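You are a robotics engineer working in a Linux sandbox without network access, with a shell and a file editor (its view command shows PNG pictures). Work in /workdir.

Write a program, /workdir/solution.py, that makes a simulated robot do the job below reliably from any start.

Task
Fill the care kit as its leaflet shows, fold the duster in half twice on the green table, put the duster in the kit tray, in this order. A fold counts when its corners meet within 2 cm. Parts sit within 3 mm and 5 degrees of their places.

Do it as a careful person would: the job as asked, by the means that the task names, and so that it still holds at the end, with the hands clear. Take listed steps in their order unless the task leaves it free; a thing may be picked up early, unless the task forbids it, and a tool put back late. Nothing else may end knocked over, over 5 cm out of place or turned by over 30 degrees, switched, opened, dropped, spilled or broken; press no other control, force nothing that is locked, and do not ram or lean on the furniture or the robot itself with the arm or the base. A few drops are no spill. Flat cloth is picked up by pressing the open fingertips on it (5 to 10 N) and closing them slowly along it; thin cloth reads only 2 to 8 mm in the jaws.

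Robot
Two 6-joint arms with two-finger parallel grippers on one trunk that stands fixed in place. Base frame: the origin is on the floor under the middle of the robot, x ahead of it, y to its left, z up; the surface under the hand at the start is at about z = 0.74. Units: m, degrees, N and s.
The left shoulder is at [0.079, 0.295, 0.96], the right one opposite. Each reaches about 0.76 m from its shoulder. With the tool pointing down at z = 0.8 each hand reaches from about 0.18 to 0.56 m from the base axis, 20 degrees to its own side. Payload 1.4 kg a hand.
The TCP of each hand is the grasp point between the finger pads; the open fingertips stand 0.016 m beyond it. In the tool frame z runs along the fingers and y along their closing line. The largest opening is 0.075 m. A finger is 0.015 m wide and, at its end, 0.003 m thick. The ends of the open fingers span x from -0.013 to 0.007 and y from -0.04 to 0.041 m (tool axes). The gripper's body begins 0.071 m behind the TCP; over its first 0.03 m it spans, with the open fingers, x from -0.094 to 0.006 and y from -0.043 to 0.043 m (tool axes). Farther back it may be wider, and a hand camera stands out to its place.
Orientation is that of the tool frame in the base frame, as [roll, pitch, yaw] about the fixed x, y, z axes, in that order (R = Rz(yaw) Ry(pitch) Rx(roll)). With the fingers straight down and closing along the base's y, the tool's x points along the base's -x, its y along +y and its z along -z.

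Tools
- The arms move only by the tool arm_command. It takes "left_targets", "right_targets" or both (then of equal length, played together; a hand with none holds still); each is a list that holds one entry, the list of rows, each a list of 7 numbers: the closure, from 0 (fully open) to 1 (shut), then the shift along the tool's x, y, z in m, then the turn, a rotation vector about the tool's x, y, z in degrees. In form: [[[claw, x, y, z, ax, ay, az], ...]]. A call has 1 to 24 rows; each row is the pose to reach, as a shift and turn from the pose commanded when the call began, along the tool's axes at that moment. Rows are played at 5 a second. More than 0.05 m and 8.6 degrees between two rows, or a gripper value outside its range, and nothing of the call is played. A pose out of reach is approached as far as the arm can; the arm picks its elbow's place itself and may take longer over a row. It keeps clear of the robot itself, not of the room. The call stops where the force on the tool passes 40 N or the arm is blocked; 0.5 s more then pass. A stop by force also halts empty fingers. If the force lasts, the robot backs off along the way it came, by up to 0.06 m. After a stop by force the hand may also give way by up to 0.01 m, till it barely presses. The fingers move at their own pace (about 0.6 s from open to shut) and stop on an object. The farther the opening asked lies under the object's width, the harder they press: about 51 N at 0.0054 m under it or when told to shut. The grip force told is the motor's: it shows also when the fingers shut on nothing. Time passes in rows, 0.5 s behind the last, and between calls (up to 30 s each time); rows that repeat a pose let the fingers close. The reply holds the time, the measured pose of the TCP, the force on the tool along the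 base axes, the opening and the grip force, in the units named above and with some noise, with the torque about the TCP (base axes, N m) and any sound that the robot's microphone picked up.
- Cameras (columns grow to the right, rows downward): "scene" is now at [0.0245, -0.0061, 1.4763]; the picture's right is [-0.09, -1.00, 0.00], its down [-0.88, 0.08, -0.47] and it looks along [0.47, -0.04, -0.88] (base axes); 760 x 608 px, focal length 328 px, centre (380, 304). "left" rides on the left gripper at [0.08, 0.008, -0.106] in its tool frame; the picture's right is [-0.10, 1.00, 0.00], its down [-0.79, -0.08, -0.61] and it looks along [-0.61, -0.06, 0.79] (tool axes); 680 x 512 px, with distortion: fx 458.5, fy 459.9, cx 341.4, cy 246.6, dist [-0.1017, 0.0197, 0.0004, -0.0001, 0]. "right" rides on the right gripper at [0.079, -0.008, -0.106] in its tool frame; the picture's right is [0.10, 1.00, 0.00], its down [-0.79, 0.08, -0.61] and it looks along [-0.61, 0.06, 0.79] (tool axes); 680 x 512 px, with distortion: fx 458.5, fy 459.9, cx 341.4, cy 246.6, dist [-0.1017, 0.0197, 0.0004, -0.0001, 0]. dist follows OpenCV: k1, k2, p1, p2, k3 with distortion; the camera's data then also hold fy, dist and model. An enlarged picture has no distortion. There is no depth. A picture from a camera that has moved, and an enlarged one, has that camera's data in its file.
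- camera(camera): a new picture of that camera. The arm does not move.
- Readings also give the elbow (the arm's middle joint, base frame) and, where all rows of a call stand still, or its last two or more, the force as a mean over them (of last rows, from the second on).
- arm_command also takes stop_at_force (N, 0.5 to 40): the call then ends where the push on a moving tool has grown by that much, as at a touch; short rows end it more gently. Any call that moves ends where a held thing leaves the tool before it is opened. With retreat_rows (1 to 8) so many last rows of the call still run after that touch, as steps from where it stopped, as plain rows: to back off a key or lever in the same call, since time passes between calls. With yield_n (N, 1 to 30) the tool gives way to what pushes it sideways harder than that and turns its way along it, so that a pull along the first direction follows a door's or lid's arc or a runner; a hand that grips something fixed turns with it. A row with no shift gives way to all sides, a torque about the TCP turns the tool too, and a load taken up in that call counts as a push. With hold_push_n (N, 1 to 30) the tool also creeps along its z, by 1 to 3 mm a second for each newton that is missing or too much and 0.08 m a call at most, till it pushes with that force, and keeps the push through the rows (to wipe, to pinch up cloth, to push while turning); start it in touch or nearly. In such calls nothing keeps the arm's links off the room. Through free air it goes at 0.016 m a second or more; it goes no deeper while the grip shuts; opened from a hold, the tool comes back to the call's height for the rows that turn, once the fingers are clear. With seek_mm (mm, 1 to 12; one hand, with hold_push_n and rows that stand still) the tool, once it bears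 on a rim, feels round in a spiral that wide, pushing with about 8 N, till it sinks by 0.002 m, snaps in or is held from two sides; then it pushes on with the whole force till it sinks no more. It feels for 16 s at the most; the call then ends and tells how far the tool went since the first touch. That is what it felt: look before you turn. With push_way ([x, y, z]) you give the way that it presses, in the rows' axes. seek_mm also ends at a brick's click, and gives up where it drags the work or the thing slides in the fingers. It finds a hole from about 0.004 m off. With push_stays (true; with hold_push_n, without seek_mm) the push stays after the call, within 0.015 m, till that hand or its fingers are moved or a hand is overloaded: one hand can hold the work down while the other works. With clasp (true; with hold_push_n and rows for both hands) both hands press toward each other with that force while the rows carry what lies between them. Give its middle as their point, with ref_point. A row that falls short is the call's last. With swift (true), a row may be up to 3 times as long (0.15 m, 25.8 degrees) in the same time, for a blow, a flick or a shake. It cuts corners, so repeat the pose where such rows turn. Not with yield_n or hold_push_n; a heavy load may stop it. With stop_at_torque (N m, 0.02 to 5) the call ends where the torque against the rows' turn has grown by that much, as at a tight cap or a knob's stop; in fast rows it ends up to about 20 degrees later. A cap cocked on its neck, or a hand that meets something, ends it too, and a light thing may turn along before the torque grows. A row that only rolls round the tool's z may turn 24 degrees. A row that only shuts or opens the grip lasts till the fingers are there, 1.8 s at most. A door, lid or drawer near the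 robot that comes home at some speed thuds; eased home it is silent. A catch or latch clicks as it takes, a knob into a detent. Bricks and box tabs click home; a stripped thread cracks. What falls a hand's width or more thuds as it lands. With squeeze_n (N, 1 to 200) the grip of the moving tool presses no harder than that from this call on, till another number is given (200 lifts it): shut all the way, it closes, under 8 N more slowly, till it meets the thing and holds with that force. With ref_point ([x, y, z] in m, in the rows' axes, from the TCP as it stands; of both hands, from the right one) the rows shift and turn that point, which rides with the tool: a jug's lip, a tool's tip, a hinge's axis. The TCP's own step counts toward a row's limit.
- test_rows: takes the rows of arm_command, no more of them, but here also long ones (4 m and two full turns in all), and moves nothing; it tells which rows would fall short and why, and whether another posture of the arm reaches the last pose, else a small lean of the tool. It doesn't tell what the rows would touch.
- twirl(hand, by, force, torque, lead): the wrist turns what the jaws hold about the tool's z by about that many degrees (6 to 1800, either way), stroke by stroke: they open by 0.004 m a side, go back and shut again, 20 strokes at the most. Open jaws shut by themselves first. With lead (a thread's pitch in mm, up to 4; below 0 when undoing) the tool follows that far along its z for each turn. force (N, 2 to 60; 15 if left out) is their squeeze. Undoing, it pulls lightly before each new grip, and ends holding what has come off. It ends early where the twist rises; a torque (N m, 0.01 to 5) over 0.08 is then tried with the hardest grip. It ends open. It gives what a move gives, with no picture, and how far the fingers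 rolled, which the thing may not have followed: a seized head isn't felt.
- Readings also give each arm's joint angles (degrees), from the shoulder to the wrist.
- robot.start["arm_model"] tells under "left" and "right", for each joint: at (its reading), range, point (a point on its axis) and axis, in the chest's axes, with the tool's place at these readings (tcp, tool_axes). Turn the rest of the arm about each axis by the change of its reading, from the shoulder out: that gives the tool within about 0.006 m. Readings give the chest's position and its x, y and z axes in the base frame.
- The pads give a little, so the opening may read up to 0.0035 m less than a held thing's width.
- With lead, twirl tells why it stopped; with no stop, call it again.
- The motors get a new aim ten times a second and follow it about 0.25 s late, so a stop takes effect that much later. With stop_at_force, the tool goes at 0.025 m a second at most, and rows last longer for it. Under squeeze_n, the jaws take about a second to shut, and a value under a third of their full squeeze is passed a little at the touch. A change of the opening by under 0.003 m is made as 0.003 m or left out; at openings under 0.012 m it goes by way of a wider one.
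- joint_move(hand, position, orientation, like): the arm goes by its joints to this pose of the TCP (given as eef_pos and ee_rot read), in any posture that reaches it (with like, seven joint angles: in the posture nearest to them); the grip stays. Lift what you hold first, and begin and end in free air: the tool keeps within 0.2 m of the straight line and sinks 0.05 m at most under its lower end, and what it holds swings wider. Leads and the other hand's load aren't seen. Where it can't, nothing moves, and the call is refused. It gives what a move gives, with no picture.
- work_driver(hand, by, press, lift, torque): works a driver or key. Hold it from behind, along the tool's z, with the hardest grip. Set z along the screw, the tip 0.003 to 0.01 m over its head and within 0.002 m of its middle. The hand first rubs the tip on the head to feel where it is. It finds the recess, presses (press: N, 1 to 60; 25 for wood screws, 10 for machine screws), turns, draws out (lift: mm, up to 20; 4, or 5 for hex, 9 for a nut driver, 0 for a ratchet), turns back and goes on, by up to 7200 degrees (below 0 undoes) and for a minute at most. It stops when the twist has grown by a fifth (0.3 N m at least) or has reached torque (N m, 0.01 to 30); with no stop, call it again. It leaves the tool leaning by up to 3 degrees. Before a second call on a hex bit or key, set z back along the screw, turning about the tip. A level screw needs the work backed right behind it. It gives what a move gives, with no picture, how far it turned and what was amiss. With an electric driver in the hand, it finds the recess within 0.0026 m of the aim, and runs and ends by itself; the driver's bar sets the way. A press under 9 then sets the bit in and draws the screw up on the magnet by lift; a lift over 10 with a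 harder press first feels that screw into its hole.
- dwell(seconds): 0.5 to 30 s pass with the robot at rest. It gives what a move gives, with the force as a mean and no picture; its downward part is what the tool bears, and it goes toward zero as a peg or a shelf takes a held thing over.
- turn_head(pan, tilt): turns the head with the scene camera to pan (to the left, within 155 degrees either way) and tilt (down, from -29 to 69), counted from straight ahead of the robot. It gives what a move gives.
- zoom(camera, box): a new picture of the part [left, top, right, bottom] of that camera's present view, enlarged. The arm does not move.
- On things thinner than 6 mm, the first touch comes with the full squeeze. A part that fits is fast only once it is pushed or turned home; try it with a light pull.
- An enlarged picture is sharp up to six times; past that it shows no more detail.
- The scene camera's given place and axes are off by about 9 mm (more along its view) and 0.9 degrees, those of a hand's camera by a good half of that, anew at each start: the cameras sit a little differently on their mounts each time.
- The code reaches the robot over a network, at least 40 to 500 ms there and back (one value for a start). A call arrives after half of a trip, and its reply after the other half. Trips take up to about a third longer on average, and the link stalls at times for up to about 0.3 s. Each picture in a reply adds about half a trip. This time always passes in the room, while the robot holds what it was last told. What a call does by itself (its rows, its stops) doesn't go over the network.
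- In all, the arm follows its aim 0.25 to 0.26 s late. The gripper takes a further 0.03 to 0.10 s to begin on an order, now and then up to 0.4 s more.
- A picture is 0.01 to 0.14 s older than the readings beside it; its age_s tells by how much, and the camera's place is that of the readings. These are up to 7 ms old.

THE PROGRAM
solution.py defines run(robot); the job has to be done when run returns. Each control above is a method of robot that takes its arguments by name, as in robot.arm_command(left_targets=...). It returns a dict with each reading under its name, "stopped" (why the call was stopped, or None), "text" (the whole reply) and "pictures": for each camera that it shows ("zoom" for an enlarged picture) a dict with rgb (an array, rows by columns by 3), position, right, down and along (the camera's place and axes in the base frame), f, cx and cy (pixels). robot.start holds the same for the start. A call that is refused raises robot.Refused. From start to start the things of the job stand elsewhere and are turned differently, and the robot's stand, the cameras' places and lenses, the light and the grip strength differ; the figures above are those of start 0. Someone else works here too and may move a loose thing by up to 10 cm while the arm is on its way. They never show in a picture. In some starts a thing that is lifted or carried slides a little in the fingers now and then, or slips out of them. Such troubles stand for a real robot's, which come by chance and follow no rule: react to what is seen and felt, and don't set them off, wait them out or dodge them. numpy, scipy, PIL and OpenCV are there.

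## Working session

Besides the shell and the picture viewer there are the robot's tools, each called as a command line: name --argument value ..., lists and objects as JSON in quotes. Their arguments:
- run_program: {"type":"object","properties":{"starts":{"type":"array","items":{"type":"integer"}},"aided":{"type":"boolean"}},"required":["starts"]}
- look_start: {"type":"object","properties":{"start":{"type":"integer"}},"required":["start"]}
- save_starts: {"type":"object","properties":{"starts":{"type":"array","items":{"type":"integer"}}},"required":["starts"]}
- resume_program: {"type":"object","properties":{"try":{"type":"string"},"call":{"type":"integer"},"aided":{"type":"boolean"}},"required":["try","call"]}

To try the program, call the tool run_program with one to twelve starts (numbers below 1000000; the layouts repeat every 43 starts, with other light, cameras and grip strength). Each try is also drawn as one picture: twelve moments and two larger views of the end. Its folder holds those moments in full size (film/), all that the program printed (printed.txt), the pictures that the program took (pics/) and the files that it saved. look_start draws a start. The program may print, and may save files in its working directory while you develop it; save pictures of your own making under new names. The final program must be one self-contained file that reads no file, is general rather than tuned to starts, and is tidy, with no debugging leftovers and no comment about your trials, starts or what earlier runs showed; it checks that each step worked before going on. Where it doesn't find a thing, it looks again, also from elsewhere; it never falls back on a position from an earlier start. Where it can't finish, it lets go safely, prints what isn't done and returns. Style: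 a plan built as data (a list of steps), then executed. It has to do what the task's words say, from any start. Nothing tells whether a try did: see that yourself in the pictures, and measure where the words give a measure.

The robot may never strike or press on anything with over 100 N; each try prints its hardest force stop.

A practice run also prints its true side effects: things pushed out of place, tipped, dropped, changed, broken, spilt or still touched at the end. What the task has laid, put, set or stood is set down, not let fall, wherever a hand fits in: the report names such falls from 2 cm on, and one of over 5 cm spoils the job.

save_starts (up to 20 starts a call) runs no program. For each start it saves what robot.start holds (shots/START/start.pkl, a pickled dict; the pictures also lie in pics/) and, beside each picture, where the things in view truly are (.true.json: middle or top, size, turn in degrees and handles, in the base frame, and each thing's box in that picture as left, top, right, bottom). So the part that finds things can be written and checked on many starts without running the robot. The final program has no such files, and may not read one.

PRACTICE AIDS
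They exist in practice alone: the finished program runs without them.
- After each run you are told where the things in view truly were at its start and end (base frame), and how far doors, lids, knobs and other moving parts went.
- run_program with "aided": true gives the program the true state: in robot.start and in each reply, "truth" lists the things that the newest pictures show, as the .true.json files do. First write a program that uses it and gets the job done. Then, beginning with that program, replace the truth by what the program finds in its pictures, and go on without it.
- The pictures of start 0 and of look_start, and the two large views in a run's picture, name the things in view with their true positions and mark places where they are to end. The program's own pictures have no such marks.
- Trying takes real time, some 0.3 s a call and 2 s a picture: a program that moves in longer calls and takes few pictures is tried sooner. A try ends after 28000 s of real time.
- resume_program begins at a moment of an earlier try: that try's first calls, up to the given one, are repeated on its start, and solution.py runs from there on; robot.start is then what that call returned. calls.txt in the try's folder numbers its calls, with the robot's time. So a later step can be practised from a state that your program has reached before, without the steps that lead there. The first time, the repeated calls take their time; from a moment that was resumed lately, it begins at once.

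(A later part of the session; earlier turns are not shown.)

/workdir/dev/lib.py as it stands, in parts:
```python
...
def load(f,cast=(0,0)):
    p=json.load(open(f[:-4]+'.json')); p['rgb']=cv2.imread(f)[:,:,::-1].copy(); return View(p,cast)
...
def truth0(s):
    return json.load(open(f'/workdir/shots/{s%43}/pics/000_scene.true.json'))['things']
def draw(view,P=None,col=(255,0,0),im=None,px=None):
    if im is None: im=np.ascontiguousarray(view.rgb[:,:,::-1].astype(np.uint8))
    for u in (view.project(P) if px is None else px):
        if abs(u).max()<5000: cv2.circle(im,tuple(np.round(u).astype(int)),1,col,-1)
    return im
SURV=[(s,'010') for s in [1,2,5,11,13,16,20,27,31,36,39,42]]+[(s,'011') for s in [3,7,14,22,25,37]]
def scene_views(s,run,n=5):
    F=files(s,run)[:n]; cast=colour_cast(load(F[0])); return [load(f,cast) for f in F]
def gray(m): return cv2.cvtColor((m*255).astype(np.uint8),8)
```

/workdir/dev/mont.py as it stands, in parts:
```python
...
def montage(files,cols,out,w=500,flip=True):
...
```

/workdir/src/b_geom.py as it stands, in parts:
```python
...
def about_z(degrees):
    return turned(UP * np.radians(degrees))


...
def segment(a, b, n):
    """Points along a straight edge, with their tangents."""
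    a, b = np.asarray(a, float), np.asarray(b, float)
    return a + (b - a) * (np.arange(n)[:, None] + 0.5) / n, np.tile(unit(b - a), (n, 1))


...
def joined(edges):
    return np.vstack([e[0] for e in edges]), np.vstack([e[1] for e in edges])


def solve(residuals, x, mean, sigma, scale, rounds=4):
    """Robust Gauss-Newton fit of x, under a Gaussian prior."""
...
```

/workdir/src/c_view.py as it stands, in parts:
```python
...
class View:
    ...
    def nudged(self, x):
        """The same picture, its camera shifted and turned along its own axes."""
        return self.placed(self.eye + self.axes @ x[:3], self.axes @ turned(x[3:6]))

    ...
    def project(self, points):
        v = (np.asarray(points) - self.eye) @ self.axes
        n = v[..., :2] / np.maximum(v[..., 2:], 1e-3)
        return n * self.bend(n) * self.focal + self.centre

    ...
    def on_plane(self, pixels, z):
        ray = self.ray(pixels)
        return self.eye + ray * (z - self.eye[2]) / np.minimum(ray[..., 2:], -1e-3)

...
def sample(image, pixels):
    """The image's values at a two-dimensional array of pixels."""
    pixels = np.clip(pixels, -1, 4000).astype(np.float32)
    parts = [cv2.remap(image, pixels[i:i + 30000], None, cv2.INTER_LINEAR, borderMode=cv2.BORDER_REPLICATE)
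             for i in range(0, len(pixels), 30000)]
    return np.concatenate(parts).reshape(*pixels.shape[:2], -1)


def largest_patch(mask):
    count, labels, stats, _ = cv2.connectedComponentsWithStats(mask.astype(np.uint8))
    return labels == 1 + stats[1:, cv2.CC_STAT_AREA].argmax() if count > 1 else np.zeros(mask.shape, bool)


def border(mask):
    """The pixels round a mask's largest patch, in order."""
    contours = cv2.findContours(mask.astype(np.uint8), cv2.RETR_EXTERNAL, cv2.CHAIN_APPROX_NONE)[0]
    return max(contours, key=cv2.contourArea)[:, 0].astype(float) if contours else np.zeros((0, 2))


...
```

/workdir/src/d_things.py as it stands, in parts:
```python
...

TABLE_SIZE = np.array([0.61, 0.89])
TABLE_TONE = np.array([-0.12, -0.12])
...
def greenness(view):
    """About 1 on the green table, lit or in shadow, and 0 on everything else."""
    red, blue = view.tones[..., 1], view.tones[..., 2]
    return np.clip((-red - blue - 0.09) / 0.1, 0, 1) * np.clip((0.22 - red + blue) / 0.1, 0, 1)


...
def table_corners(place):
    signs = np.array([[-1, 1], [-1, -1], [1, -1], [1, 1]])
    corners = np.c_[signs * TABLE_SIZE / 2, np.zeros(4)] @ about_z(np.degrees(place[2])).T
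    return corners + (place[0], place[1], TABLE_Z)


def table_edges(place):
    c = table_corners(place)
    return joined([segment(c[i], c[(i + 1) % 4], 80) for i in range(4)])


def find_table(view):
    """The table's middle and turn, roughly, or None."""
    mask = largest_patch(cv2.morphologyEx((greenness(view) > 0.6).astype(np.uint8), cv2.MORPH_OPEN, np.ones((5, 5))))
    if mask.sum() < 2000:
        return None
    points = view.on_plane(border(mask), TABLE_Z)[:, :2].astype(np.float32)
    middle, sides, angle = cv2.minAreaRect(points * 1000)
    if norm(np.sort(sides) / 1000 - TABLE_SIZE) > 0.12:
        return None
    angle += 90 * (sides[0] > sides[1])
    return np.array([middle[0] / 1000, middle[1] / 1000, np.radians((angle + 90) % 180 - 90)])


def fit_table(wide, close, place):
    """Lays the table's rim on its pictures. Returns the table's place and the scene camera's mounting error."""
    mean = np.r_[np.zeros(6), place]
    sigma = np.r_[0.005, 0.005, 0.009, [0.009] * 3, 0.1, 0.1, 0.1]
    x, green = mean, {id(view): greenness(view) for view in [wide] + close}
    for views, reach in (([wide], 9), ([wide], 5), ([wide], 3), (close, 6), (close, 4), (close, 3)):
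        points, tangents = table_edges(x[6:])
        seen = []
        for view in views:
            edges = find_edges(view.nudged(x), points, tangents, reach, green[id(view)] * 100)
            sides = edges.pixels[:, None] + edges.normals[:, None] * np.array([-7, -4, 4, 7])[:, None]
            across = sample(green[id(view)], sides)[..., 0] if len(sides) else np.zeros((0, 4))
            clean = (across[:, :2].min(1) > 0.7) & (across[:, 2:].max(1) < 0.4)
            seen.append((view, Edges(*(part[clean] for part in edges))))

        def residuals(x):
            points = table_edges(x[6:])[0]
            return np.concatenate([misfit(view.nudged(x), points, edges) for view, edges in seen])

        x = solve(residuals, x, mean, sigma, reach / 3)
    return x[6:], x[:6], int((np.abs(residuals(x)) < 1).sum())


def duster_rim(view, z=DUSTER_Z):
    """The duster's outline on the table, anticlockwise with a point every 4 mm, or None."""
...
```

```bash
cd /workdir; cat dev/base.py dev/lib.py dev/t6.py; cat dev/mont.py
```

```text
import numpy as np, pickle, time
from scipy.spatial.transform import Rotation as Rot
np.set_printoptions(precision=4,suppress=True,linewidth=170)
UP=np.array([0,0,1.0])
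BASE={'left':np.array([0.06,0.3,0.96]),'right':np.array([0.06,-0.3,0.96])}
def rz(a): return Rot.from_euler('z',a,degrees=True).as_matrix()
def attitude(az,tilt,roll=0):
    return rz(az)@Rot.from_euler('y',180-tilt,degrees=True).as_matrix()@rz(roll)
def joints(hand,p,R):
    """angles: base yaw (ccw), shoulder, elbow, wrist pitch, wrist yaw, roll; None if out of reach"""
    w=p-0.1663*R[:,2]-0.044*R[:,0]-BASE[hand]
    q1=np.degrees(np.arctan2(w[1],w[0])); L=rz(-q1)@R
    pitch=np.arctan2(-L[2,2],L[0,2]); yaw=np.arcsin(np.clip(L[1,2],-1,1))
    r=np.hypot(w[0],w[1])-0.02-0.074*np.cos(pitch); h=w[2]+0.074*np.sin(pitch)
    d=np.hypot(r,h); a,b=0.264,0.2522
    if d>a+b: return None,d
    bend=np.arccos(np.clip((d*d-a*a-b*b)/(2*a*b),-1,1))
    sh=np.pi/2-np.arctan2(h,r)-np.arctan2(b*np.sin(bend),a+b*np.cos(bend))
    el=bend+np.radians(13.76)
    wp=pitch-(sh+el-np.pi/2)
    x0=np.array([-np.sin(pitch),0,-np.cos(pitch)])
    roll=np.arctan2(np.cross(x0,L[:,0])@L[:,2],x0@L[:,0])
    return np.array([q1,*np.degrees([sh,el,wp,yaw,roll])]),d
def pose_of(r,h):
    return np.array(r[h+'_eef_pos']),Rot.from_euler('xyz',r[h+'_ee_rot'],degrees=True).as_matrix()
class Dev:
    def __init__(s,robot):
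        s.robot=robot; s.r=robot.start; s.grip={'left':0.,'right':0.}; s.log=[]; s.t0=time.time()
    def pose(s,h): return pose_of(s.r,h)
    def call(s,name,**k):
        r=getattr(s.robot,name)(**k)
        if 'left_eef_pos' in r: s.r=r
        s.log.append((name,k,{a:b for a,b in r.items() if a!='pictures'},{c:{a:b for a,b in p.items() if a!='rgb'} for c,p in r['pictures'].items()}))
        return r
    def rows(s,h,path,n=None,step=0.035,turn=7.5,hold=0):
        p0,R0=s.pose(h); out=[]; pp,Rp,gp=p0,R0,s.grip[h]
        for j,(p,R,g) in enumerate(path):
            p=np.array(p,float); R=Rp if R is None else R; g=gp if g is None else g
            rv=Rot.from_matrix(Rp.T@R).as_rotvec()
            m=n or max(1,int(np.ceil(max(np.linalg.norm(p-pp)/step,np.degrees(np.linalg.norm(rv))/turn))))
            for i in range(1,m+1):
                f=i/m; Ri=Rp@Rot.from_rotvec(rv*f).as_matrix()
                out.append([float(gp+(g-gp)*f),*map(float,R0.T@(pp+(p-pp)*f-p0)),*map(float,Rot.from_matrix(R0.T@Ri).as_rotvec(degrees=True))])
            pp,Rp,gp=p,R,g
        s.grip[h]=gp
        return out+[out[-1]]*hold
    def go(s,h,p,R=None,g=None,n=None,step=0.035,hold=0,**k):
        return s.call('arm_command',**{h+'_targets':[s.rows(h,[(p,R,g)],n,step,hold=hold)]},**k)
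    def jm(s,h,p,R):
        return s.call('joint_move',hand=h,position=[float(x) for x in p],orientation=[float(x) for x in Rot.from_matrix(R).as_euler('xyz',degrees=True)])
    def park(s,h):
        sg=1 if h=='left' else -1
        s.jm(h,[0.13,sg*0.56,1.0],attitude(sg*75,0))
    def err(s,h,p,R):
        q,Q=s.pose(h); return (q-p)*1000,Rot.from_matrix(Q@R.T).as_rotvec(degrees=True)
    def truth(s):
        r=s.call('camera',camera='scene'); T={}
        for t in r['truth']: T.setdefault(t['name'],[]).append(t)
        return T
    def save(s): pickle.dump(s.log,open('log.pkl','wb'))
    def zoomat(s,X,w):
        if not hasattr(s,'sc'): s.sc=s.call('camera',camera='scene')['pictures']['scene']
        p=s.sc; v=np.array(X)-p['position']; z=v@p['along']
        u,v=p['cx']+p['f']*(v@p['right'])/z, p['cy']+p['f']*(v@p['down'])/z
        w=w*p['f']/z
        return s.call('zoom',camera='scene',box=[int(u-w),int(v-w*.8),int(u+w),int(v+w*.8)])
    def cloth(s,X=None,w=0.25,tag=''):
        r=s.zoomat(X if X is not None else s.cc,w)
        for t in r['truth']:
            if t['name']=='duster':
                C=np.array(t['own_corners']); s.cc=C.mean(0)
                print(tag,'cloth',C.tolist(),t['top_z'],t['lies_open'],{k:v for k,v in t.items() if k not in('name','centre','corners','own_corners','top_z','lies_open','box')}); return C
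    def both(s,pl,pr,n=None,step=0.03,hold=0,**k):
        L=s.rows('left',pl,n,step,hold=hold); R=s.rows('right',pr,n,step,hold=hold)
        while len(L)<len(R): L.append(L[-1])
        while len(R)<len(L): R.append(R[-1])
        return s.call('arm_command',left_targets=[L],right_targets=[R],**k)
    def show(s,h,tag=''):
        r=s.r; print(tag,h,r['t'],r[h+'_eef_pos'],r[h+'_ee_rot'],'F',r[h+'_ft_force'],'w',r[h+'_gripper_width'],r[h+'_grasp_force'],r['stopped'])
    def pinch(s,h,P,R,op,force=7,n=10,pics=False,sq=None,keep=True):
        g=1-op/0.075; P=np.array([P[0],P[1],0.74])
        s.go(h,P+[0,0,0.05],R,g); s.go(h,P+[0,0,0.03],R,g); s.go(h,P+[0,0,0.024],R,g); s.show(h,' near')
        way=(s.pose(h)[1].T@-UP).tolist()
        s.call('arm_command',**{h+'_targets':[[[g,0,0,0,0,0,0]]*8]},hold_push_n=force,push_way=way); s.show(h,' pressed')
        if pics: s.call('camera',camera=h)
        k=dict(hold_push_n=force,push_way=way) if keep else {}
        if sq: k['squeeze_n']=sq
        s.call('arm_command',**{h+'_targets':[[[g+(1-g)*i/n,0,0,0,0,0,0] for i in range(1,n+1)]+[[1,0,0,0,0,0,0]]*2]},**k); s.grip[h]=1; s.show(h,' closed')
        if pics: s.call('camera',camera=h)
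import glob, json, pickle, sys, os, time
for f in sorted(glob.glob('/workdir/src/*.py')): exec(compile(open(f).read(),f,'exec'))
np.set_printoptions(precision=4,suppress=True,linewidth=170)
sys.path.insert(0,'/workdir/dev')
from mont import montage
def load(f,cast=(0,0)):
    p=json.load(open(f[:-4]+'.json')); p['rgb']=cv2.imread(f)[:,:,::-1].copy(); return View(p,cast)
def rundir(s,run): return f'/workdir/runs/{run}_start{s}/'
def files(s,run): return sorted(glob.glob(rundir(s,run)+'pics/*.png'))[3:]
def truth0(s):
    return json.load(open(f'/workdir/shots/{s%43}/pics/000_scene.true.json'))['things']
def draw(view,P=None,col=(255,0,0),im=None,px=None):
    if im is None: im=np.ascontiguousarray(view.rgb[:,:,::-1].astype(np.uint8))
    for u in (view.project(P) if px is None else px):
        if abs(u).max()<5000: cv2.circle(im,tuple(np.round(u).astype(int)),1,col,-1)
    return im
SURV=[(s,'010') for s in [1,2,5,11,13,16,20,27,31,36,39,42]]+[(s,'011') for s in [3,7,14,22,25,37]]

def scene_views(s,run,n=5):
    F=files(s,run)[:n]; cast=colour_cast(load(F[0])); return [load(f,cast) for f in F]
def gray(m): return cv2.cvtColor((m*255).astype(np.uint8),8)
exec(open('/workdir/dev/lib.py').read())
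ims=[];out={}
for s,run in SURV:
    V=scene_views(s,run); T=truth0(s); tab=[t for t in T if t['name']=='green table'][0]['top']
    p=find_table(V[0])
    if p is None: print(s,'none'); ims.append(gray(greenness(V[0]))); continue
    t=time.time(); place,x,n=fit_table(V[0],V[1:5],p); out[s]=(place,x)
    print(s,(p[:2]-tab[:2])*1e3,(place[:2]-tab[:2])*1e3,np.degrees(place[2]).round(2),x[:3]*1e3,np.degrees(x[3:]),n,round(time.time()-t,2),colour_cast(V[1]),colour_cast(V[4]))
    if s in(36,39): ims+=[np.dstack([0*greenness(v),greenness(v)*255,yellowness(v)*255]).astype(np.uint8) for v in (V[0],V[1],V[4])]
pickle.dump(out,open('/workdir/dev/tab.pkl','wb'))
montage(ims[:9],3,'/workdir/pics/m.png',400)
import sys,cv2,numpy as np,glob,os
def montage(files,cols,out,w=500,flip=True):
    ims=[]
    for f in files:
        im=cv2.imread(f) if isinstance(f,str) else f
        if isinstance(f,str) and flip and ('left' in f or 'right' in f): im=im[::-1,::-1].copy()
        h=int(w*0.78); s=min(w/im.shape[1],h/im.shape[0])
        im=cv2.resize(im,None,fx=s,fy=s,interpolation=cv2.INTER_AREA)
        c=np.zeros((h,w,3),np.uint8); c[:im.shape[0],:im.shape[1]]=im[:h,:w]
        if isinstance(f,str): cv2.putText(c,os.path.basename(f)[:-4],(3,14),0,0.5,(0,0,255),1)
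        ims.append(c)
    while len(ims)%cols: ims.append(ims[0]*0)
    cv2.imwrite(out,np.vstack([np.hstack(ims[i:i+cols]) for i in range(0,len(ims),cols)]))
if __name__=='__main__':
    montage(sys.argv[3:],int(sys.argv[1]),'/workdir/pics/m.png',int(sys.argv[2]))
```

View /workdir/start0/pics/000_scene.png

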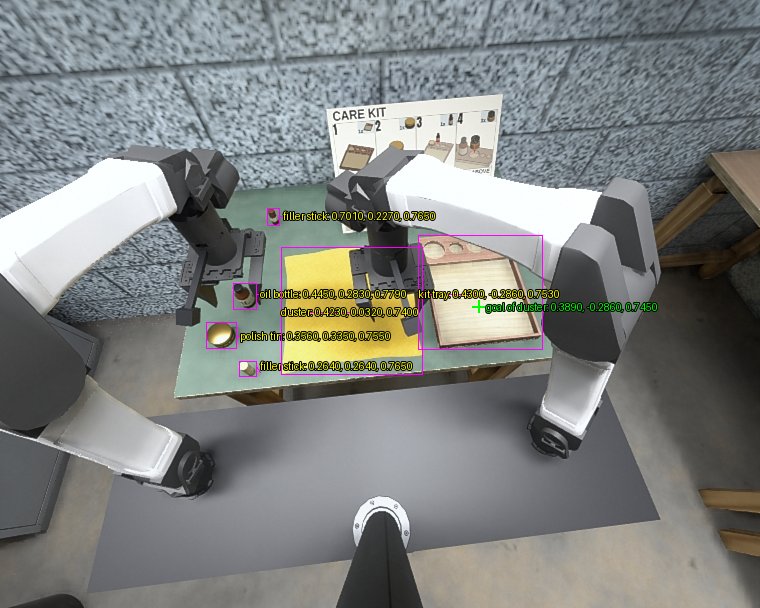

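```bash
cd /workdir; cat dev/e5.py; cat dev/t5.py; cat shots/3/pics/000_scene.true.json; ls runs; nproc; free -g
```

```text
def run(robot):
    d=Dev(robot)
    d.park('right'); d.park('left'); d.call('turn_head',pan=0,tilt=54)
    r=d.call('camera',camera='scene'); d.sc=r['pictures']['scene']
    T=r['truth']; tab=[t for t in T if t['name']=='green table'][0]['top']; tr=[t for t in T if t['name']=='kit tray' and 'top' in t][0]['top']
    cl=np.array([t for t in T if t['name']=='duster'][0]['centre'])
    for dx,dy in((-.16,.25),(-.16,-.25),(.16,.25),(.16,-.25)):
        d.zoomat([tab[0]+dx,tab[1]+dy,.74],0.29)
    d.zoomat(cl,0.24)
    def radial(h,p): return np.degrees(np.arctan2(p[1]-BASE[h][1],p[0]-BASE[h][0]))
    def visit(h,p,daz,tilt):
        p=np.array(p,float)
        for t in range(tilt,60,3):
            R=attitude(radial(h,p)+daz,t); q,dd=joints(h,p,R)
            if q is not None and dd<0.508 and abs(q[3])<85: break
        else: return False
        q=d.pose(h)[0]
        if np.linalg.norm(q-p)>0.12 and min(p[2],q[2])<0.86: d.go(h,[q[0],q[1],max(q[2],.87)],None); d.go(h,[p[0],p[1],max(p[2],.87)],R)
        d.go(h,p,R); d.call('camera',camera=h); return True
    for h,sg in(('left',1),('right',-1)):
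        d.jm(h,[cl[0]-.08,cl[1]+sg*.1,0.97],attitude(radial(h,cl),5))
        visit(h,[cl[0]-.05,cl[1]+sg*.03,0.80],0,10)
        d.call('zoom',camera=h,box=[180,110,520,366])
        d.go(h,d.pose(h)[0],None,1.0,n=1,hold=3); d.call('zoom',camera=h,box=[180,110,520,366])
        d.go(h,d.pose(h)[0],None,0.0,n=1,hold=3)
        for dx,dy,z,daz,t in [(-.12,.05,.98,0,0),(-.05,.0,.93,sg*35,10),(-.15,.1,.90,0,25),(0.0,.1,.90,-sg*25,20),(-.14,.14,.80,sg*20,0),(.06,.12,.80,sg*15,25),(-.16,-.02,.85,0,35),(-.06,-.1,.88,0,15)]:
            visit(h,[cl[0]+dx,cl[1]+sg*dy,z],daz,t)
        if h=='left':
            for t in T:
                if t['name'] in('polish tin','oil bottle','buffing brush','filler stick'):
                    c=np.array(t['centre']); u=c-BASE[h]; u[2]=0; u/=np.linalg.norm(u)
                    p=c-u*0.035; p[2]=0.85
                    if visit(h,p,0,15): pass
        else:
            for dx,dy,z,daz,t in [(.05,0,.88,0,10),(.15,.06,.81,0,25),(.15,-.06,.81,15,25),(0.0,0,.82,0,0)]:
                visit(h,[tr[0]+dx,tr[1]+dy,z],daz,t)
        q=d.pose(h)[0]; d.go(h,[min(q[0],.45),q[1],.95],None); d.park(h)
    d.save()
import sys; sys.path.insert(0,'/workdir/dev')
from vis import *
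from base import pose_of
from mont import montage
HY=[.0812,.0217,-.0299,-.0696,-.0994]; HR=[.0292,.0188,.0217,.0112,.0112]; zb=.757
def traymodel(o):
    L=[line([.158,.118,zb],[.158,-.118,zb],30),line([.08,-.118,zb],[.158,-.118,zb],12),line([.08,.118,zb],[.158,.118,zb],12),line([.07,.11,zb],[.07,-.11,zb],30)]
    for y,r in zip(HY,HR): L.append(circle([.114,y,zb],r,int(r*1000)+14))
    P,T=cat(L); return P+o,T
D='/workdir/runs/007_start0/'
log=pickle.load(open(D+'log.pkl','rb'))
R=[log[i-1][2] for i,l in enumerate(log) if l[0]=='camera' and l[1]['camera']=='right']
ims=[]
P,T=traymodel([.43,-.286,0])
for f,r in zip(sorted(glob.glob(D+'pics/*right.png'))[1:],R):
    c=load(f); c.c=c.c-.5; I=cv2.GaussianBlur(c.rgb.astype(np.float32),(0,0),1); tcp,Rt=pose_of(r,'right')
    L=np.log(I+10)*100; L=np.dstack([L[...,0]*.5,(L[...,0]-L[...,1])*2])
    best=None; rng=np.random.default_rng(0)
    G=ndi.gaussian_gradient_magnitude(L,(1,1,0)); G=np.minimum(np.linalg.norm(G,axis=2),5); G=ndi.gaussian_filter(G,2)[...,None]
    X=rng.normal(size=(4000,6))*[.006,.01,.006,.03,.03,.03]
    sc=[sample(G,c.moved(x,tcp).project(P)).mean() for x in X]
    for x in X[np.argsort(sc)[-10:]]:
        for reach in (12,8,6,4,3,2):
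            e,n,ok=edges(c.moved(x,tcp),P,T,reach,L)
            q=least_squares(lambda x:np.r_[((c.moved(x,tcp).project(P[ok])-e[ok])*n[ok]).sum(1),x[:3]/.02,x[3:]/.1],x,loss='cauchy',f_scale=reach/4,x_scale=.01); x=q.x
        k=(np.abs(q.fun)<.6).sum()
        if best is None or k>best[0]: best=(k,x)
    k,x=best; print(f[-13:],k,len(P),tcp,x[:3]*1e3,np.degrees(x[3:]),'tool',x[:3]@Rt*1e3,np.degrees(x[3:]@Rt))
    im=c.rgb[:,:,::-1].copy()
    for u in c.project(P): cv2.circle(im,tuple(np.round(u).astype(int)),1,(0,0,255),-1)
    for u in c.moved(x,tcp).project(P): cv2.circle(im,tuple(np.round(u).astype(int)),1,(255,0,0),-1)
    ims.append(im[::-1,::-1].copy())
montage(ims,3,'/workdir/pics/m.png',500)
{"time_s": 0.0, "things": [{"name": "polish tin", "centre": [0.363, 0.351, 0.755], "size": [0.056, 0.056, 0.03], "yaw": -98.0, "tilt": 0, "foot_top_z": [0.74, 0.77], "box": [188, 350, 222, 381]}, {"name": "oil bottle", "centre": [0.323, 0.249, 0.779], "size": [0.034, 0.034, 0.078], "yaw": -37.0, "tilt": 0, "foot_top_z": [0.74, 0.818], "box": [237, 364, 264, 393]}, {"name": "buffing brush", "centre": [0.419, 0.24, 0.759], "size": [0.04, 0.04, 0.038], "yaw": -152.0, "tilt": 0, "foot_top_z": [0.74, 0.778], "box": [251, 326, 275, 350]}, {"name": "filler stick", "centre": [0.545, 0.255, 0.765], "size": [0.019, 0.019, 0.05], "yaw": -129.0, "tilt": 0, "foot_top_z": [0.74, 0.79], "box": [255, 277, 269, 296]}, {"name": "filler stick", "centre": [0.47, 0.305, 0.765], "size": [0.019, 0.019, 0.05], "yaw": -72.0, "tilt": 0, "foot_top_z": [0.74, 0.79], "box": [226, 307, 242, 326]}, {"name": "duster", "centre": [0.499, 0.02, 0.74], "corners": [[0.638, 0.197, 0.741], [0.316, 0.17, 0.741], [0.35, -0.152, 0.741], [0.672, -0.124, 0.744]], "top_z": 0.744, "own_corners": [[0.316, 0.17, 0.741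], [0.35, -0.152, 0.741], [0.672, -0.124, 0.744], [0.638, 0.197, 0.741]], "lies_open": 1.0, "box": [293, 246, 452, 386]}, {"name": "green table", "top": [0.585, -0.02, 0.74], "size": [0.89, 0.61], "yaw": -90.0}, {"name": "kit tray", "top": [0.439, -0.286, 0.745], "size": [0.224, 0.222], "yaw": -90.0}, {"name": "kit tray", "centre": [0.48, -0.286, 0.753], "size": [0.236, 0.316, 0.026], "yaw": -90.0, "tilt": 0, "foot_top_z": [0.74, 0.766], "box": [458, 248, 582, 376]}]}002_start1
005_start0
006_start0
006_start9
007_start0
008_start0
009_start0
010_start1
010_start11
010_start13
010_start16
010_start2
010_start20
010_start27
010_start31
010_start36
010_start39
010_start42
010_start5
011_start14
011_start22
011_start25
011_start3
011_start37
011_start7
2
               total        used        free      shared  buff/cache   available
Mem:               3           0           3           0           0           3
Swap:              0           0           0
```

```bash
cd /workdir; cat > dev/t8.py <<'E'
exec(open('/workdir/dev/lib.py').read())
V=scene_views(27,'010'); v=V[0]
mask = largest_patch(cv2.morphologyEx((greenness(v) > 0.6).astype(np.uint8), cv2.MORPH_OPEN, np.ones((5, 5))))
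points = v.on_plane(border(mask), TABLE_Z)[:, :2].astype(np.float32)
print(cv2.minAreaRect(points*1000))
montage([v.rgb[:,:,::-1].astype(np.uint8),gray(mask)],2,'/workdir/pics/m.png',600)
s=pickle.load(open('/workdir/shots/0/start.pkl','rb'))
import pprint; pprint.pprint(s['arm_model'],width=200,compact=True)
E
python3 dev/t8.py
```

```text
((596.6575927734375, 39.147491455078125), (621.3231201171875, 609.621337890625), 1.2429783344268799)
{'left': {'at': [14.47, 11.15, 0.0, 97.55, 71.04, 90.28, 14.2],
          'axis': [[0.0, 0.0, -1.0], [0.2498, 0.9683, 0.0], [0.0, 0.0, 0.0], [0.2498, 0.9683, 0.0], [0.2498, 0.9683, 0.0], [0.9683, -0.2498, 0.0044], [-0.0055, -0.0036, 1.0]],
          'point': [[0.06, 0.3, -0.0409], [0.0794, 0.295, 0.0], [0.0794, 0.295, 0.0], [0.1288, 0.2822, 0.259], [0.3721, 0.2194, 0.2373], [0.4107, 0.2095, 0.1634], [0.3727, 0.2195, 0.128]],
          'range': [[-148.0, 173.0], [-88.0, 118.0], [0.0, 0.0], [2.0, 175.0], [-88.0, 88.0], [2.0, 178.0], [-118.0, 118.0]],
          'slides': [False, False, False, False, False, False, False],
          'tcp': [0.3294, 0.2202, -0.0033],
          'tool_axes': [[-1.0, 0.0046, -0.0054], [0.0046, 1.0, 0.0036], [0.0055, 0.0036, -1.0]]},
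 'right': {'at': [45.02, 18.9, 0.0, 87.67, 73.07, 90.16, 44.78],
           'axis': [[0.0, 0.0, 1.0], [-0.7074, 0.7068, 0.0], [0.0, 0.0, 0.0], [-0.7074, 0.7068, 0.0], [-0.7074, 0.7068, 0.0], [-0.7068, -0.7074, -0.0062], [0.0064, 0.0025, -1.0]],
           'point': [[0.06, -0.3, -0.0409], [0.0741, -0.2858, 0.0], [0.0741, -0.2858, 0.0], [0.1345, -0.2254, 0.2498], [0.3126, -0.0471, 0.2374], [0.3409, -0.0189, 0.1637], [0.3132, -0.0467, 0.1281]],
           'range': [[-148.0, 173.0], [-88.0, 118.0], [0.0, 0.0], [2.0, 175.0], [-88.0, 88.0], [2.0, 178.0], [-118.0, 118.0]],
           'slides': [False, False, False, False, False, False, False],
           'tcp': [0.27, -0.0466, -0.0032],
           'tool_axes': [[-1.0, -0.0042, -0.0064], [-0.0042, 1.0, 0.0024], [0.0064, 0.0025, -1.0]]}}
```

View /workdir/pics/m.png

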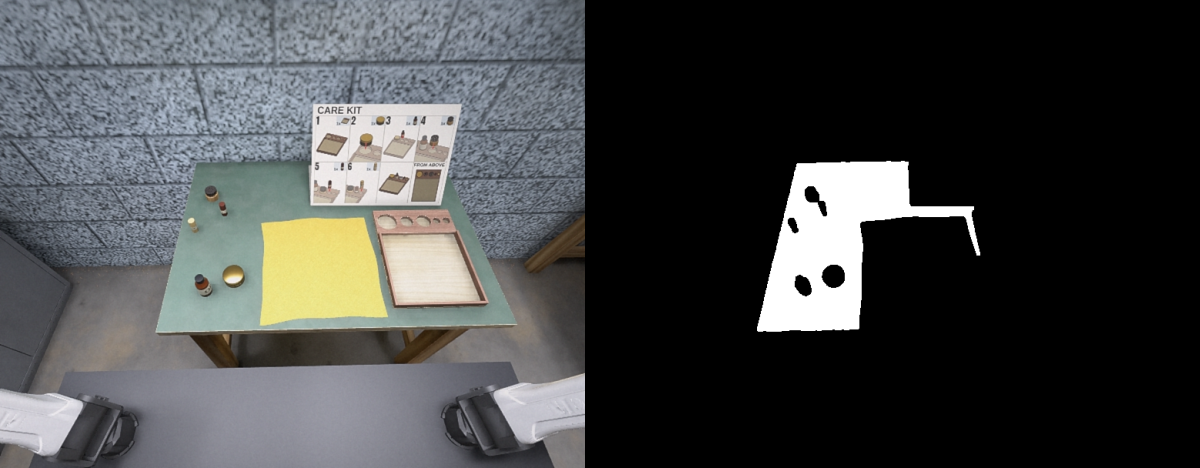

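```bash
cd /workdir; python3 - <<'E'
import re
s=open('src/d_things.py').read()
a=s.index('def find_table'); b=s.index('def fit_table')
s=s[:a]+'''def find_table(view):
    """The table's middle and turn, roughly, or None."""
    cell, best = 0.005, (0.25, None)
    inner, outer = (np.round((TABLE_SIZE + grown) / cell / 2).astype(int) * 2 for grown in (0.0, 0.06))
    band = np.pad(np.pad(np.zeros(inner - 12), 6, constant_values=1), 6, constant_values=-1).astype(np.float32)
    grid = np.stack(np.meshgrid(np.arange(-0.1, 1.3, cell), np.arange(-0.9, 0.9, cell), [TABLE_Z], indexing="ij"), -1)[:, :, 0]
    for turn in range(-20, 21, 2):
        spots = grid @ about_z(turn).T
        score = cv2.matchTemplate(sample(greenness(view), view.project(spots))[..., 0], band, cv2.TM_CCORR)
        score /= (band > 0).sum()
        if score.max() > best[0]:
            row, column = np.array(np.unravel_index(score.argmax(), score.shape)) + outer // 2
            best = score.max(), np.r_[spots[row, column, :2], np.radians(turn)]
    return best[1]


'''+s[b:]
open('src/d_things.py','w').write(s)
E
python3 dev/t6.py
```

```text
1 [-15.  10.] [-6.287   5.9481] 0.51 [-0.0101 -0.2954 -1.4129] [ 0.5601  0.1566 -0.1074] 319 0.06 [-0.0077  0.0026] [-0.0233 -0.0171]
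2 [ 0. 15.] [-0.0276 -1.5287] -0.06 [-0.0414  3.5596 15.978 ] [ 0.1197  0.2695 -0.1998] 320 0.06 [-0.0024  0.0058] [-0.0102 -0.0089]
5 [-5.  0.] [-5.5517 -2.375 ] -0.4 [-0.0058  2.928  13.1638] [-0.065  -0.1211  0.0833] 326 0.06 [-0.005   0.0022] [-0.0204 -0.0122]
11 [11.1445 -0.8788] [  1.3276 -15.1409] -0.47 [-0.0357  2.9232 13.1863] [-0.2631  0.6267 -0.445 ] 299 0.06 [-0.0066  0.0025] [-0.0173 -0.0127]
13 [-11.6828   5.0433] [-12.3312 -12.0764] -0.79 [-0.0327  2.7347 12.1757] [ 0.1112  0.6131 -0.4402] 328 0.06 [-0.0019  0.004 ] [-0.021  -0.0112]
16 [15.  0.] [13.264   1.9964] -0.37 [ 0.0048  3.4041 15.2377] [-0.1508 -0.1278  0.0887] 299 0.06 [0.0026 0.012 ] [-0.0148 -0.0065]
20 [ 5. -5.] [ -3.7457 -13.4025] -0.22 [-0.021   3.1091 14.0597] [-0.6363 -0.0456  0.0285] 317 0.06 [-0.0012  0.0058] [-0.0191 -0.0154]
27 [10. 15.] [ 4.328  12.7928] 1.27 [-0.0055  1.0337  4.7094] [-0.3995  0.0997 -0.0603] 331 0.06 [0.0049 0.0054] [-0.0164 -0.0085]
31 [-5. 10.] [-8.6065  1.8841] 0.02 [-0.0203  3.8148 17.1465] [-0.093  -0.0387  0.0264] 319 0.06 [-0.0065  0.0054] [-0.018  -0.0098]
36 [0. 5.] [-4.2945 -9.493 ] -0.53 [-0.0362 -0.259  -1.0604] [-0.1038  0.6456 -0.477 ] 299 0.05 [-0.0007  0.0023] [-0.0237 -0.0215]
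39 [ 0. 15.] [-7.9979  0.3304] 0.27 [-0.0367  3.0673 13.8381] [-0.4279  0.1036 -0.0758] 323 0.06 [-0.0048  0.0031] [-0.0227 -0.0174]
42 [-5.  5.] [-3.6564  2.9622] -0.29 [-0.0051  0.4763  2.1401] [ 0.3166 -0.0173  0.0099] 342 0.06 [-0.0105  0.002 ] [-0.0264 -0.0148]
3 [-15. -10.] [-9.1682 -8.4301] 0.43 [0.004  2.0168 8.9709] [ 0.4104 -0.212   0.1586] 323 0.06 [-0.0041  0.003 ] [-0.0227 -0.0214]
7 [ 5. 15.] [-3.9514 10.2814] 0.98 [-0.0119  4.6375 20.7576] [-0.3884 -0.0205  0.0234] 327 0.06 [-0.0023  0.0038] [-0.0193 -0.0129]
14 [-18.4552   3.5033] [-24.0653 -10.8343] -0.01 [-0.036   5.1521 23.0723] [-0.0343  0.5829 -0.4075] 333 0.06 [-0.0104  0.0024] [-0.029 -0.012]
22 [10. 10.] [13.0049  1.4949] -0.72 [-0.0212  4.245  18.9069] [ 0.2457  0.143  -0.1143] 294 0.06 [0.0003 0.0055] [-0.024  -0.0144]
25 [-20.  -5.] [-10.3494  -4.5544] 0.13 [ 0.0012 -1.0401 -4.7512] [ 0.7683 -0.0005  0.0022] 328 0.05 [-0.0061  0.0042] [-0.0202 -0.0121]
37 [ 5. 10.] [-6.6603  2.74  ] 0.22 [-0.008  -0.9147 -3.9199] [-0.5148  0.2403 -0.1754] 319 0.06 [-0.0114  0.0021] [-0.0242 -0.0146]
```

```bash
cd /workdir; cat > dev/t9.py <<'E'
exec(open('/workdir/dev/lib.py').read())
tab=pickle.load(open('/workdir/dev/tab.pkl','rb'))
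def corners_of(P):
    c=P.mean(0); out=[]
    for d in ((-1,1),(-1,-1),(1,-1),(1,1)):
        i=(P[:,:2]@np.array(d)).argmax(); n=len(P)
        A=P[(i+np.arange(2,7))%n,:2]; B=P[(i-np.arange(2,7))%n,:2]
        M=[];b=[]
        for S in (A,B):
            nn=np.linalg.svd(S-S.mean(0))[2][1]; M.append(nn); b.append(nn@S.mean(0))
        out.append(np.linalg.solve(M,b))
    return np.array(out)
for s,run in SURV:
    V=scene_views(s,run,6); T=truth0(s); t=[t for t in T if t['name']=='green table'][0]['top']
    place,x=tab[s]
    C=np.array([t for t in T if t['name']=='duster'][0]['own_corners'])[:,:2]
    v=V[5] if run=='011' else V[0]
    P,_=duster_rim(v.nudged(x)); K=corners_of(P)
    K=(K-place[:2])@about_z(np.degrees(place[2]))[:2,:2]+t[:2]
    d=K-C; sc=((K-K.mean(0))*(C-C.mean(0))).sum()/((C-C.mean(0))**2).sum()
    print(s,run,(d*1e3).round(1).tolist(),round(sc,4))
E
python3 dev/t9.py
```

```text
1 010 [[3.1, -0.7], [2.5, 1.1], [2.1, 1.5], [1.2, -1.3]] 0.9949
2 010 [[3.1, -1.1], [2.6, 0.9], [0.7, 1.1], [1.2, -1.5]] 0.9936
5 010 [[2.0, -0.4], [3.3, 2.4], [-1.0, 1.2], [2.9, -1.8]] 0.9927
11 010 [[3.3, -0.2], [4.3, 2.7], [1.5, 1.6], [0.8, -0.4]] 0.9921
13 010 [[2.9, -1.2], [2.6, -0.5], [0.6, 0.9], [1.4, -0.6]] 0.9955
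16 010 [[-9.2, -1.8], [-10.7, -0.0], [-11.2, -0.2], [-10.4, -1.4]] 0.9963
20 010 [[3.5, -0.2], [3.7, 2.7], [0.6, 1.7], [1.7, -1.0]] 0.9919
27 010 [[1.6, 0.7], [3.0, 1.7], [-0.1, 1.9], [2.8, -1.4]] 0.9951
31 010 [[3.4, -0.3], [4.1, 2.2], [0.5, 1.7], [0.6, 0.3]] 0.992
36 010 [[2.1, -0.0], [2.9, 0.9], [0.3, 1.6], [0.9, -0.8]] 0.9945
39 010 [[5.1, -16.4], [2.8, 0.8], [1.5, -0.8], [1.1, -2.4]] 0.9822
42 010 [[4.7, -0.7], [0.1, -1.7], [1.7, 0.9], [-0.8, -3.5]] 0.9944
3 011 [[3.3, -0.7], [3.4, 2.4], [-2.8, 1.0], [-0.3, -0.9]] 0.9883
7 011 [[2.5, -1.0], [3.0, 2.5], [0.0, 2.0], [-1.0, -0.5]] 0.9903
14 011 [[3.0, -1.2], [2.8, 0.9], [0.4, 1.7], [0.2, -1.7]] 0.9917
22 011 [[-7.8, -3.1], [-7.8, -0.7], [-11.0, -0.6], [-10.1, -3.3]] 0.9918
25 011 [[2.7, -0.1], [3.5, 2.3], [0.5, 1.7], [0.4, -0.3]] 0.9926
37 011 [[3.1, -1.6], [2.7, 1.0], [0.2, 1.1], [-0.8, -2.1]] 0.9906
```

```bash
cd /workdir; cat > dev/t10.py <<'E'
exec(open('/workdir/dev/lib.py').read())
from collections import Counter
print(Counter((tuple(t['size']),t['top'][0]) for s in range(43) for t in truth0(s) if t['name']=='green table'))
tab=pickle.load(open('/workdir/dev/tab.pkl','rb'))
ims=[]
for s,run in((16,'010'),(22,'011')):
    V=scene_views(s,run); place,x=tab[s]; print([t for t in truth0(s) if t['name']=='green table'])
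    for v in (V[0],V[1],V[3]): ims.append(draw(v.nudged(x),table_edges(place)[0]))
montage(ims,3,'/workdir/pics/m.png',520)
E
python3 dev/t10.py
```

```text
Counter({((0.89, 0.61), 0.585): 22, ((0.89, 0.61), 0.535): 12, ((0.89, 0.61), 0.635): 7, ((0.89, 0.61), 0.485): 2})
[{'name': 'green table', 'top': [0.485, 0.03, 0.74], 'size': [0.89, 0.61], 'yaw': -90.0}]
[{'name': 'green table', 'top': [0.485, 0.03, 0.74], 'size': [0.89, 0.61], 'yaw': -90.0}]
```

View /workdir/pics/m.png

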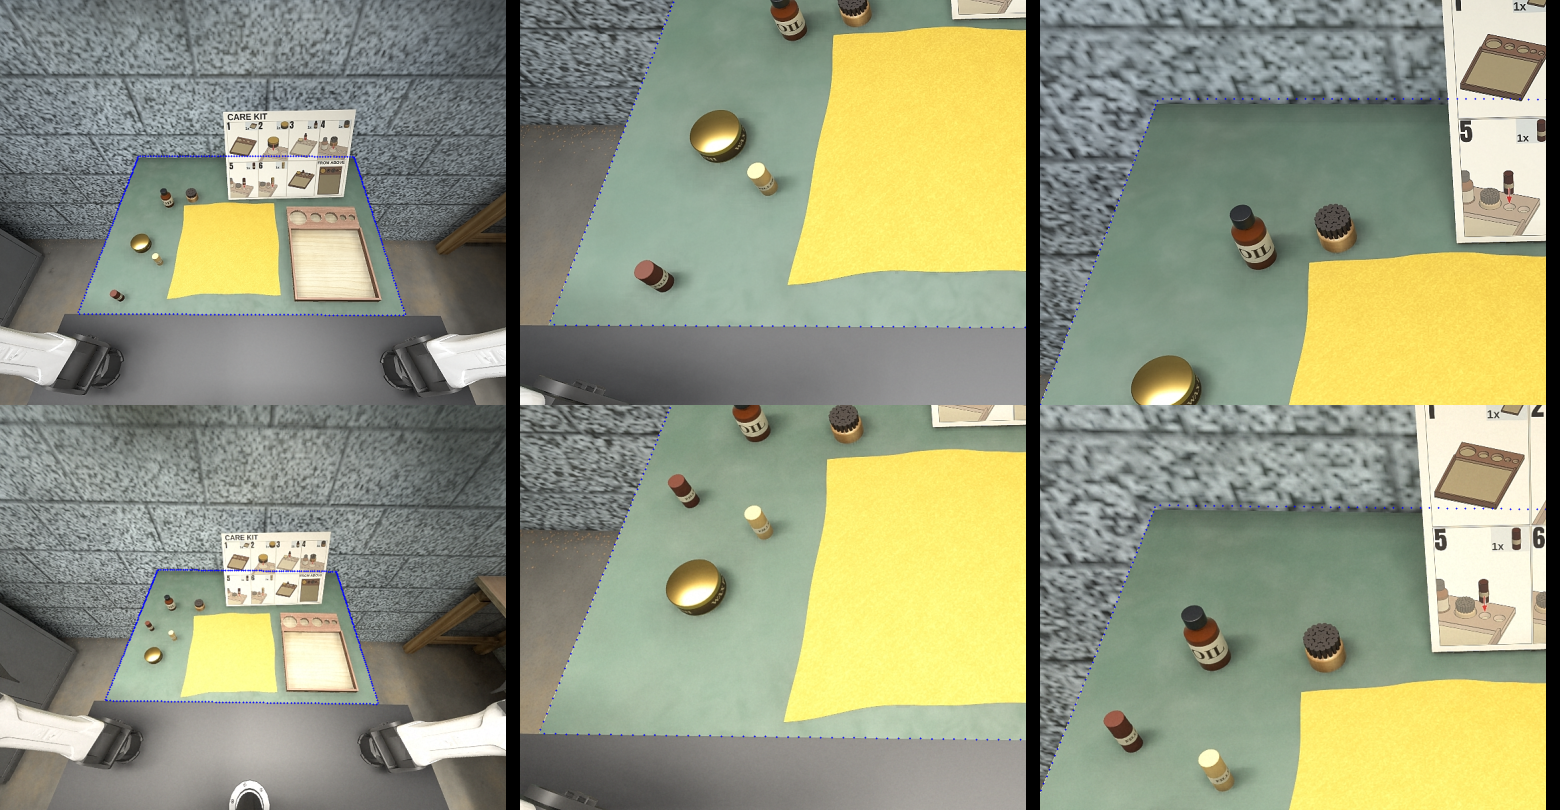

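```bash
cd /workdir; python3 - <<'E'
s=open('src/d_things.py').read()
s=s.replace("TABLE_SIZE = np.array([0.61, 0.89])","TABLE_SIZE = np.array([0.616, 0.897])")
s=s.replace('''def table_edges(place):
    c = table_corners(place)
    return joined([segment(c[i], c[(i + 1) % 4], 80) for i in range(4)])
''','''def table_edges(place, near_side=True):
    c = table_corners(place)
    return joined([segment(c[i], c[(i + 1) % 4], 80) for i in range(0 if near_side else 1, 4)])
''')
s=s.replace('''    """Lays the table's rim on its pictures. Returns the table's place and the scene camera's mounting error."""''','''    """Lays the table's rim on its pictures. Returns the table's place and the scene camera's mounting error.

    The robot's stand may hide the near side, so that side counts only at the end, and only where it agrees.
    """''')
s=s.replace('''    for views, reach in (([wide], 9), ([wide], 5), ([wide], 3), (close, 6), (close, 4), (close, 3)):
        points, tangents = table_edges(x[6:])''','''    for views, reach, near_side in (([wide], 9, False), ([wide], 4, False), (close, 6, False), (close, 3, False),
                                    (close, 5, True), (close, 3, True)):
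        points, tangents = table_edges(x[6:], near_side)''')
s=s.replace("points = table_edges(x[6:])[0]","points = table_edges(x[6:], near_side)[0]")
open('src/d_things.py','w').write(s)
E
python3 dev/t6.py | cut -c1-130; python3 dev/t9.py
```

```text
1 [-10.   5.] [-3.5361  7.4586] 0.49 [ 0.0062 -1.6982 -7.6341] [ 0.5933  0.0654 -0.0405] 326 0.06 [-0.0077  0.0026] [-0.0233 -0.01
2 [ 5. 10.] [3.1323 0.5564] -0.07 [-0.0237  2.3852 10.727 ] [ 0.1934  0.2008 -0.1486] 328 0.06 [-0.0024  0.0058] [-0.0102 -0.0089]
5 [ 0. -5.] [-2.4449 -0.6336] -0.43 [0.011  1.6497 7.4449] [-0.014  -0.2103  0.1491] 333 0.06 [-0.005   0.0022] [-0.0204 -0.0122]
11 [15.  0.] [  4.4147 -14.5982] -0.46 [-0.0365  1.5507  7.0721] [-0.212   0.5493 -0.4092] 302 0.06 [-0.0066  0.0025] [-0.0173 -0.
13 [-6.6858  4.8688] [ -8.9534 -11.0159] -0.79 [-0.0341  1.5091  6.7429] [ 0.1829  0.5896 -0.4225] 334 0.06 [-0.0019  0.004 ] [-0.
16 [20.  0.] [4.1181 1.2941] -0.37 [0.0031 1.9586 8.9741] [-0.1621 -0.0796  0.0546] 245 0.06 [0.0026 0.012 ] [-0.0148 -0.0065]
20 [ 10. -10.] [ -1.4593 -11.1217] -0.24 [-0.0028  1.7372  7.9492] [-0.6129 -0.1641  0.1158] 327 0.06 [-0.0012  0.0058] [-0.0191 -
27 [18.9969 16.0158] [ 7.4204 13.7611] 1.27 [-0.0056 -0.3572 -1.4182] [-0.3511  0.0138 -0.0185] 336 0.06 [0.0049 0.0054] [-0.0164 
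31 [0. 5.] [-5.7259  3.3446] 0.0 [-0.0041  2.4665 11.1327] [-0.0515 -0.1318  0.0951] 332 0.06 [-0.0065  0.0054] [-0.018  -0.0098]
36 [5. 5.] [-1.3361 -7.2949] -0.55 [-0.0307 -1.5558 -6.8325] [-0.0648  0.5519 -0.4089] 310 0.06 [-0.0007  0.0023] [-0.0237 -0.0215
39 [ 5. 10.] [-4.718   2.3619] 0.26 [-0.0191  1.8695  8.5001] [-0.3675  0.0387 -0.027 ] 324 0.06 [-0.0048  0.0031] [-0.0227 -0.017
42 [-5.  5.] [-0.0056  4.9517] -0.3 [-0.0001 -0.7239 -3.2714] [ 0.3742 -0.0789  0.0546] 344 0.06 [-0.0105  0.002 ] [-0.0264 -0.014
3 [-10. -10.] [-6.3424 -6.4855] 0.41 [0.0088 0.6764 2.9892] [ 0.4454 -0.3117  0.2308] 327 0.06 [-0.0041  0.003 ] [-0.0227 -0.0214]
7 [10. 15.] [-1.5287 11.9727] 0.96 [-0.0077  3.264  14.6738] [-0.3499 -0.1209  0.0964] 328 0.06 [-0.0023  0.0038] [-0.0193 -0.0129
14 [-15.  10.] [-20.8441  -8.8004] -0.01 [-0.0471  3.9036 17.499 ] [ 0.009   0.494  -0.3649] 339 0.06 [-0.0104  0.0024] [-0.029 -0
22 [15.  5.] [ 3.9738 -3.1144] -0.7 [-0.0203  2.7456 12.4118] [ 0.2283  0.373  -0.2796] 244 0.06 [0.0003 0.0055] [-0.024  -0.0144]
25 [-15. -10.] [-7.5625 -2.8711] 0.11 [  0.0179  -2.4068 -10.8331] [ 0.8013 -0.0856  0.0655] 336 0.06 [-0.0061  0.0042] [-0.0202 -
37 [10. 10.] [-3.1032  4.1763] 0.21 [-0.0077 -2.1486 -9.4045] [-0.4354  0.1872 -0.136 ] 324 0.06 [-0.0114  0.0021] [-0.0242 -0.014
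1 010 [[1.1, 0.7], [0.1, -0.5], [1.9, 2.0], [2.2, 0.4]] 1.0021
2 010 [[0.5, 0.1], [-0.2, -0.4], [0.7, -0.2], [0.9, 0.1]] 1.0017
5 010 [[-0.4, 0.8], [0.7, 0.9], [-1.2, -0.2], [0.7, -0.6]] 0.9988
11 010 [[0.7, 1.0], [0.8, 1.6], [1.9, -0.0], [1.2, 0.5]] 1.0012
13 010 [[0.2, 0.1], [-0.1, -2.1], [0.4, 0.2], [1.6, 1.1]] 1.0038
16 010 [[-1.3, 0.2], [-1.8, -0.7], [-0.6, -0.9], [0.1, 0.6]] 1.0038
20 010 [[0.1, 0.5], [1.0, 1.0], [0.4, 0.5], [1.8, -0.1]] 1.0
27 010 [[-1.0, 1.9], [0.2, 0.2], [-0.2, 0.4], [2.3, -0.1]] 1.0031
31 010 [[0.5, 0.7], [1.4, 0.5], [0.3, 0.3], [1.2, 1.6]] 1.0008
36 010 [[-0.6, 0.9], [-0.3, -0.7], [0.3, 0.0], [1.1, 0.6]] 1.0035
39 010 [[0.6, -13.0], [0.3, 0.1], [1.6, -0.6], [1.3, -1.0]] 0.9919
42 010 [[2.1, 0.3], [-2.4, -3.2], [1.6, -0.4], [-0.8, -1.9]] 1.0024
3 011 [[0.9, 0.1], [1.0, 0.8], [-2.7, 0.1], [0.0, 0.5]] 0.9959
7 011 [[-0.0, -0.0], [0.6, 0.9], [0.0, 0.3], [-0.5, 0.6]] 0.9987
14 011 [[-0.2, 0.2], [0.2, -0.2], [0.5, 0.9], [0.6, -0.0]] 1.0005
22 011 [[-0.4, -0.5], [-0.5, -0.2], [-0.4, -0.1], [-0.6, -0.6]] 0.9993
25 011 [[-0.1, 1.0], [0.7, 0.9], [0.3, 0.4], [0.3, 0.9]] 1.0005
37 011 [[0.7, -0.0], [0.1, 0.1], [0.0, 0.2], [-0.2, -0.6]] 0.9985
```

```bash
cd /workdir; ls runs/011_start3/pics | grep png | tr '\n' ' '; python3 dev/mont.py 3 560 runs/011_start3/pics/009_left.png runs/011_start3/pics/010_zoom.png runs/011_start3/pics/011_zoom.png runs/011_start7/pics/009_left.png runs/011_start7/pics/012_left.png runs/011_start7/pics/013_left.png
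```

```text
000_left.png 000_right.png 000_scene.png 004_scene.png 005_zoom.png 006_zoom.png 007_zoom.png 008_zoom.png 009_zoom.png 015_left.png 016_zoom.png 019_zoom.png 025_left.png 027_left.png 030_left.png 032_left.png 037_left.png 042_left.png 047_left.png 051_left.png 056_left.png 059_left.png 061_left.png 066_left.png 068_left.png 077_right.png 078_zoom.png 080_zoom.png 086_right.png 089_right.png 091_right.png 093_right.png 098_right.png 103_right.png 108_right.png 112_right.png 115_right.png 120_right.png 124_right.png 129_right.png [ WARN:0@0.007] global loadsave.cpp:275 findDecoder imread_('runs/011_start3/pics/009_left.png'): can't open/read file: check file path/integrity
Traceback (most recent call last):
  File "/workdir/dev/mont.py", line 15, in <module>
    montage(sys.argv[3:],int(sys.argv[1]),'/workdir/pics/m.png',int(sys.argv[2]))
    ~~~~~~~^^^^^^^^^^^^^^^^^^^^^^^^^^^^^^^^^^^^^^^^^^^^^^^^^^^^^^^^^^^^^^^^^^^^^^
  File "/workdir/dev/mont.py", line 6, in montage
    if isinstance(f,str) and flip and ('left' in f or 'right' in f): im=im[::-1,::-1].copy()
                                                                        ~~^^^^^^^^^^^
TypeError: 'NoneType' object is not subscriptable
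```

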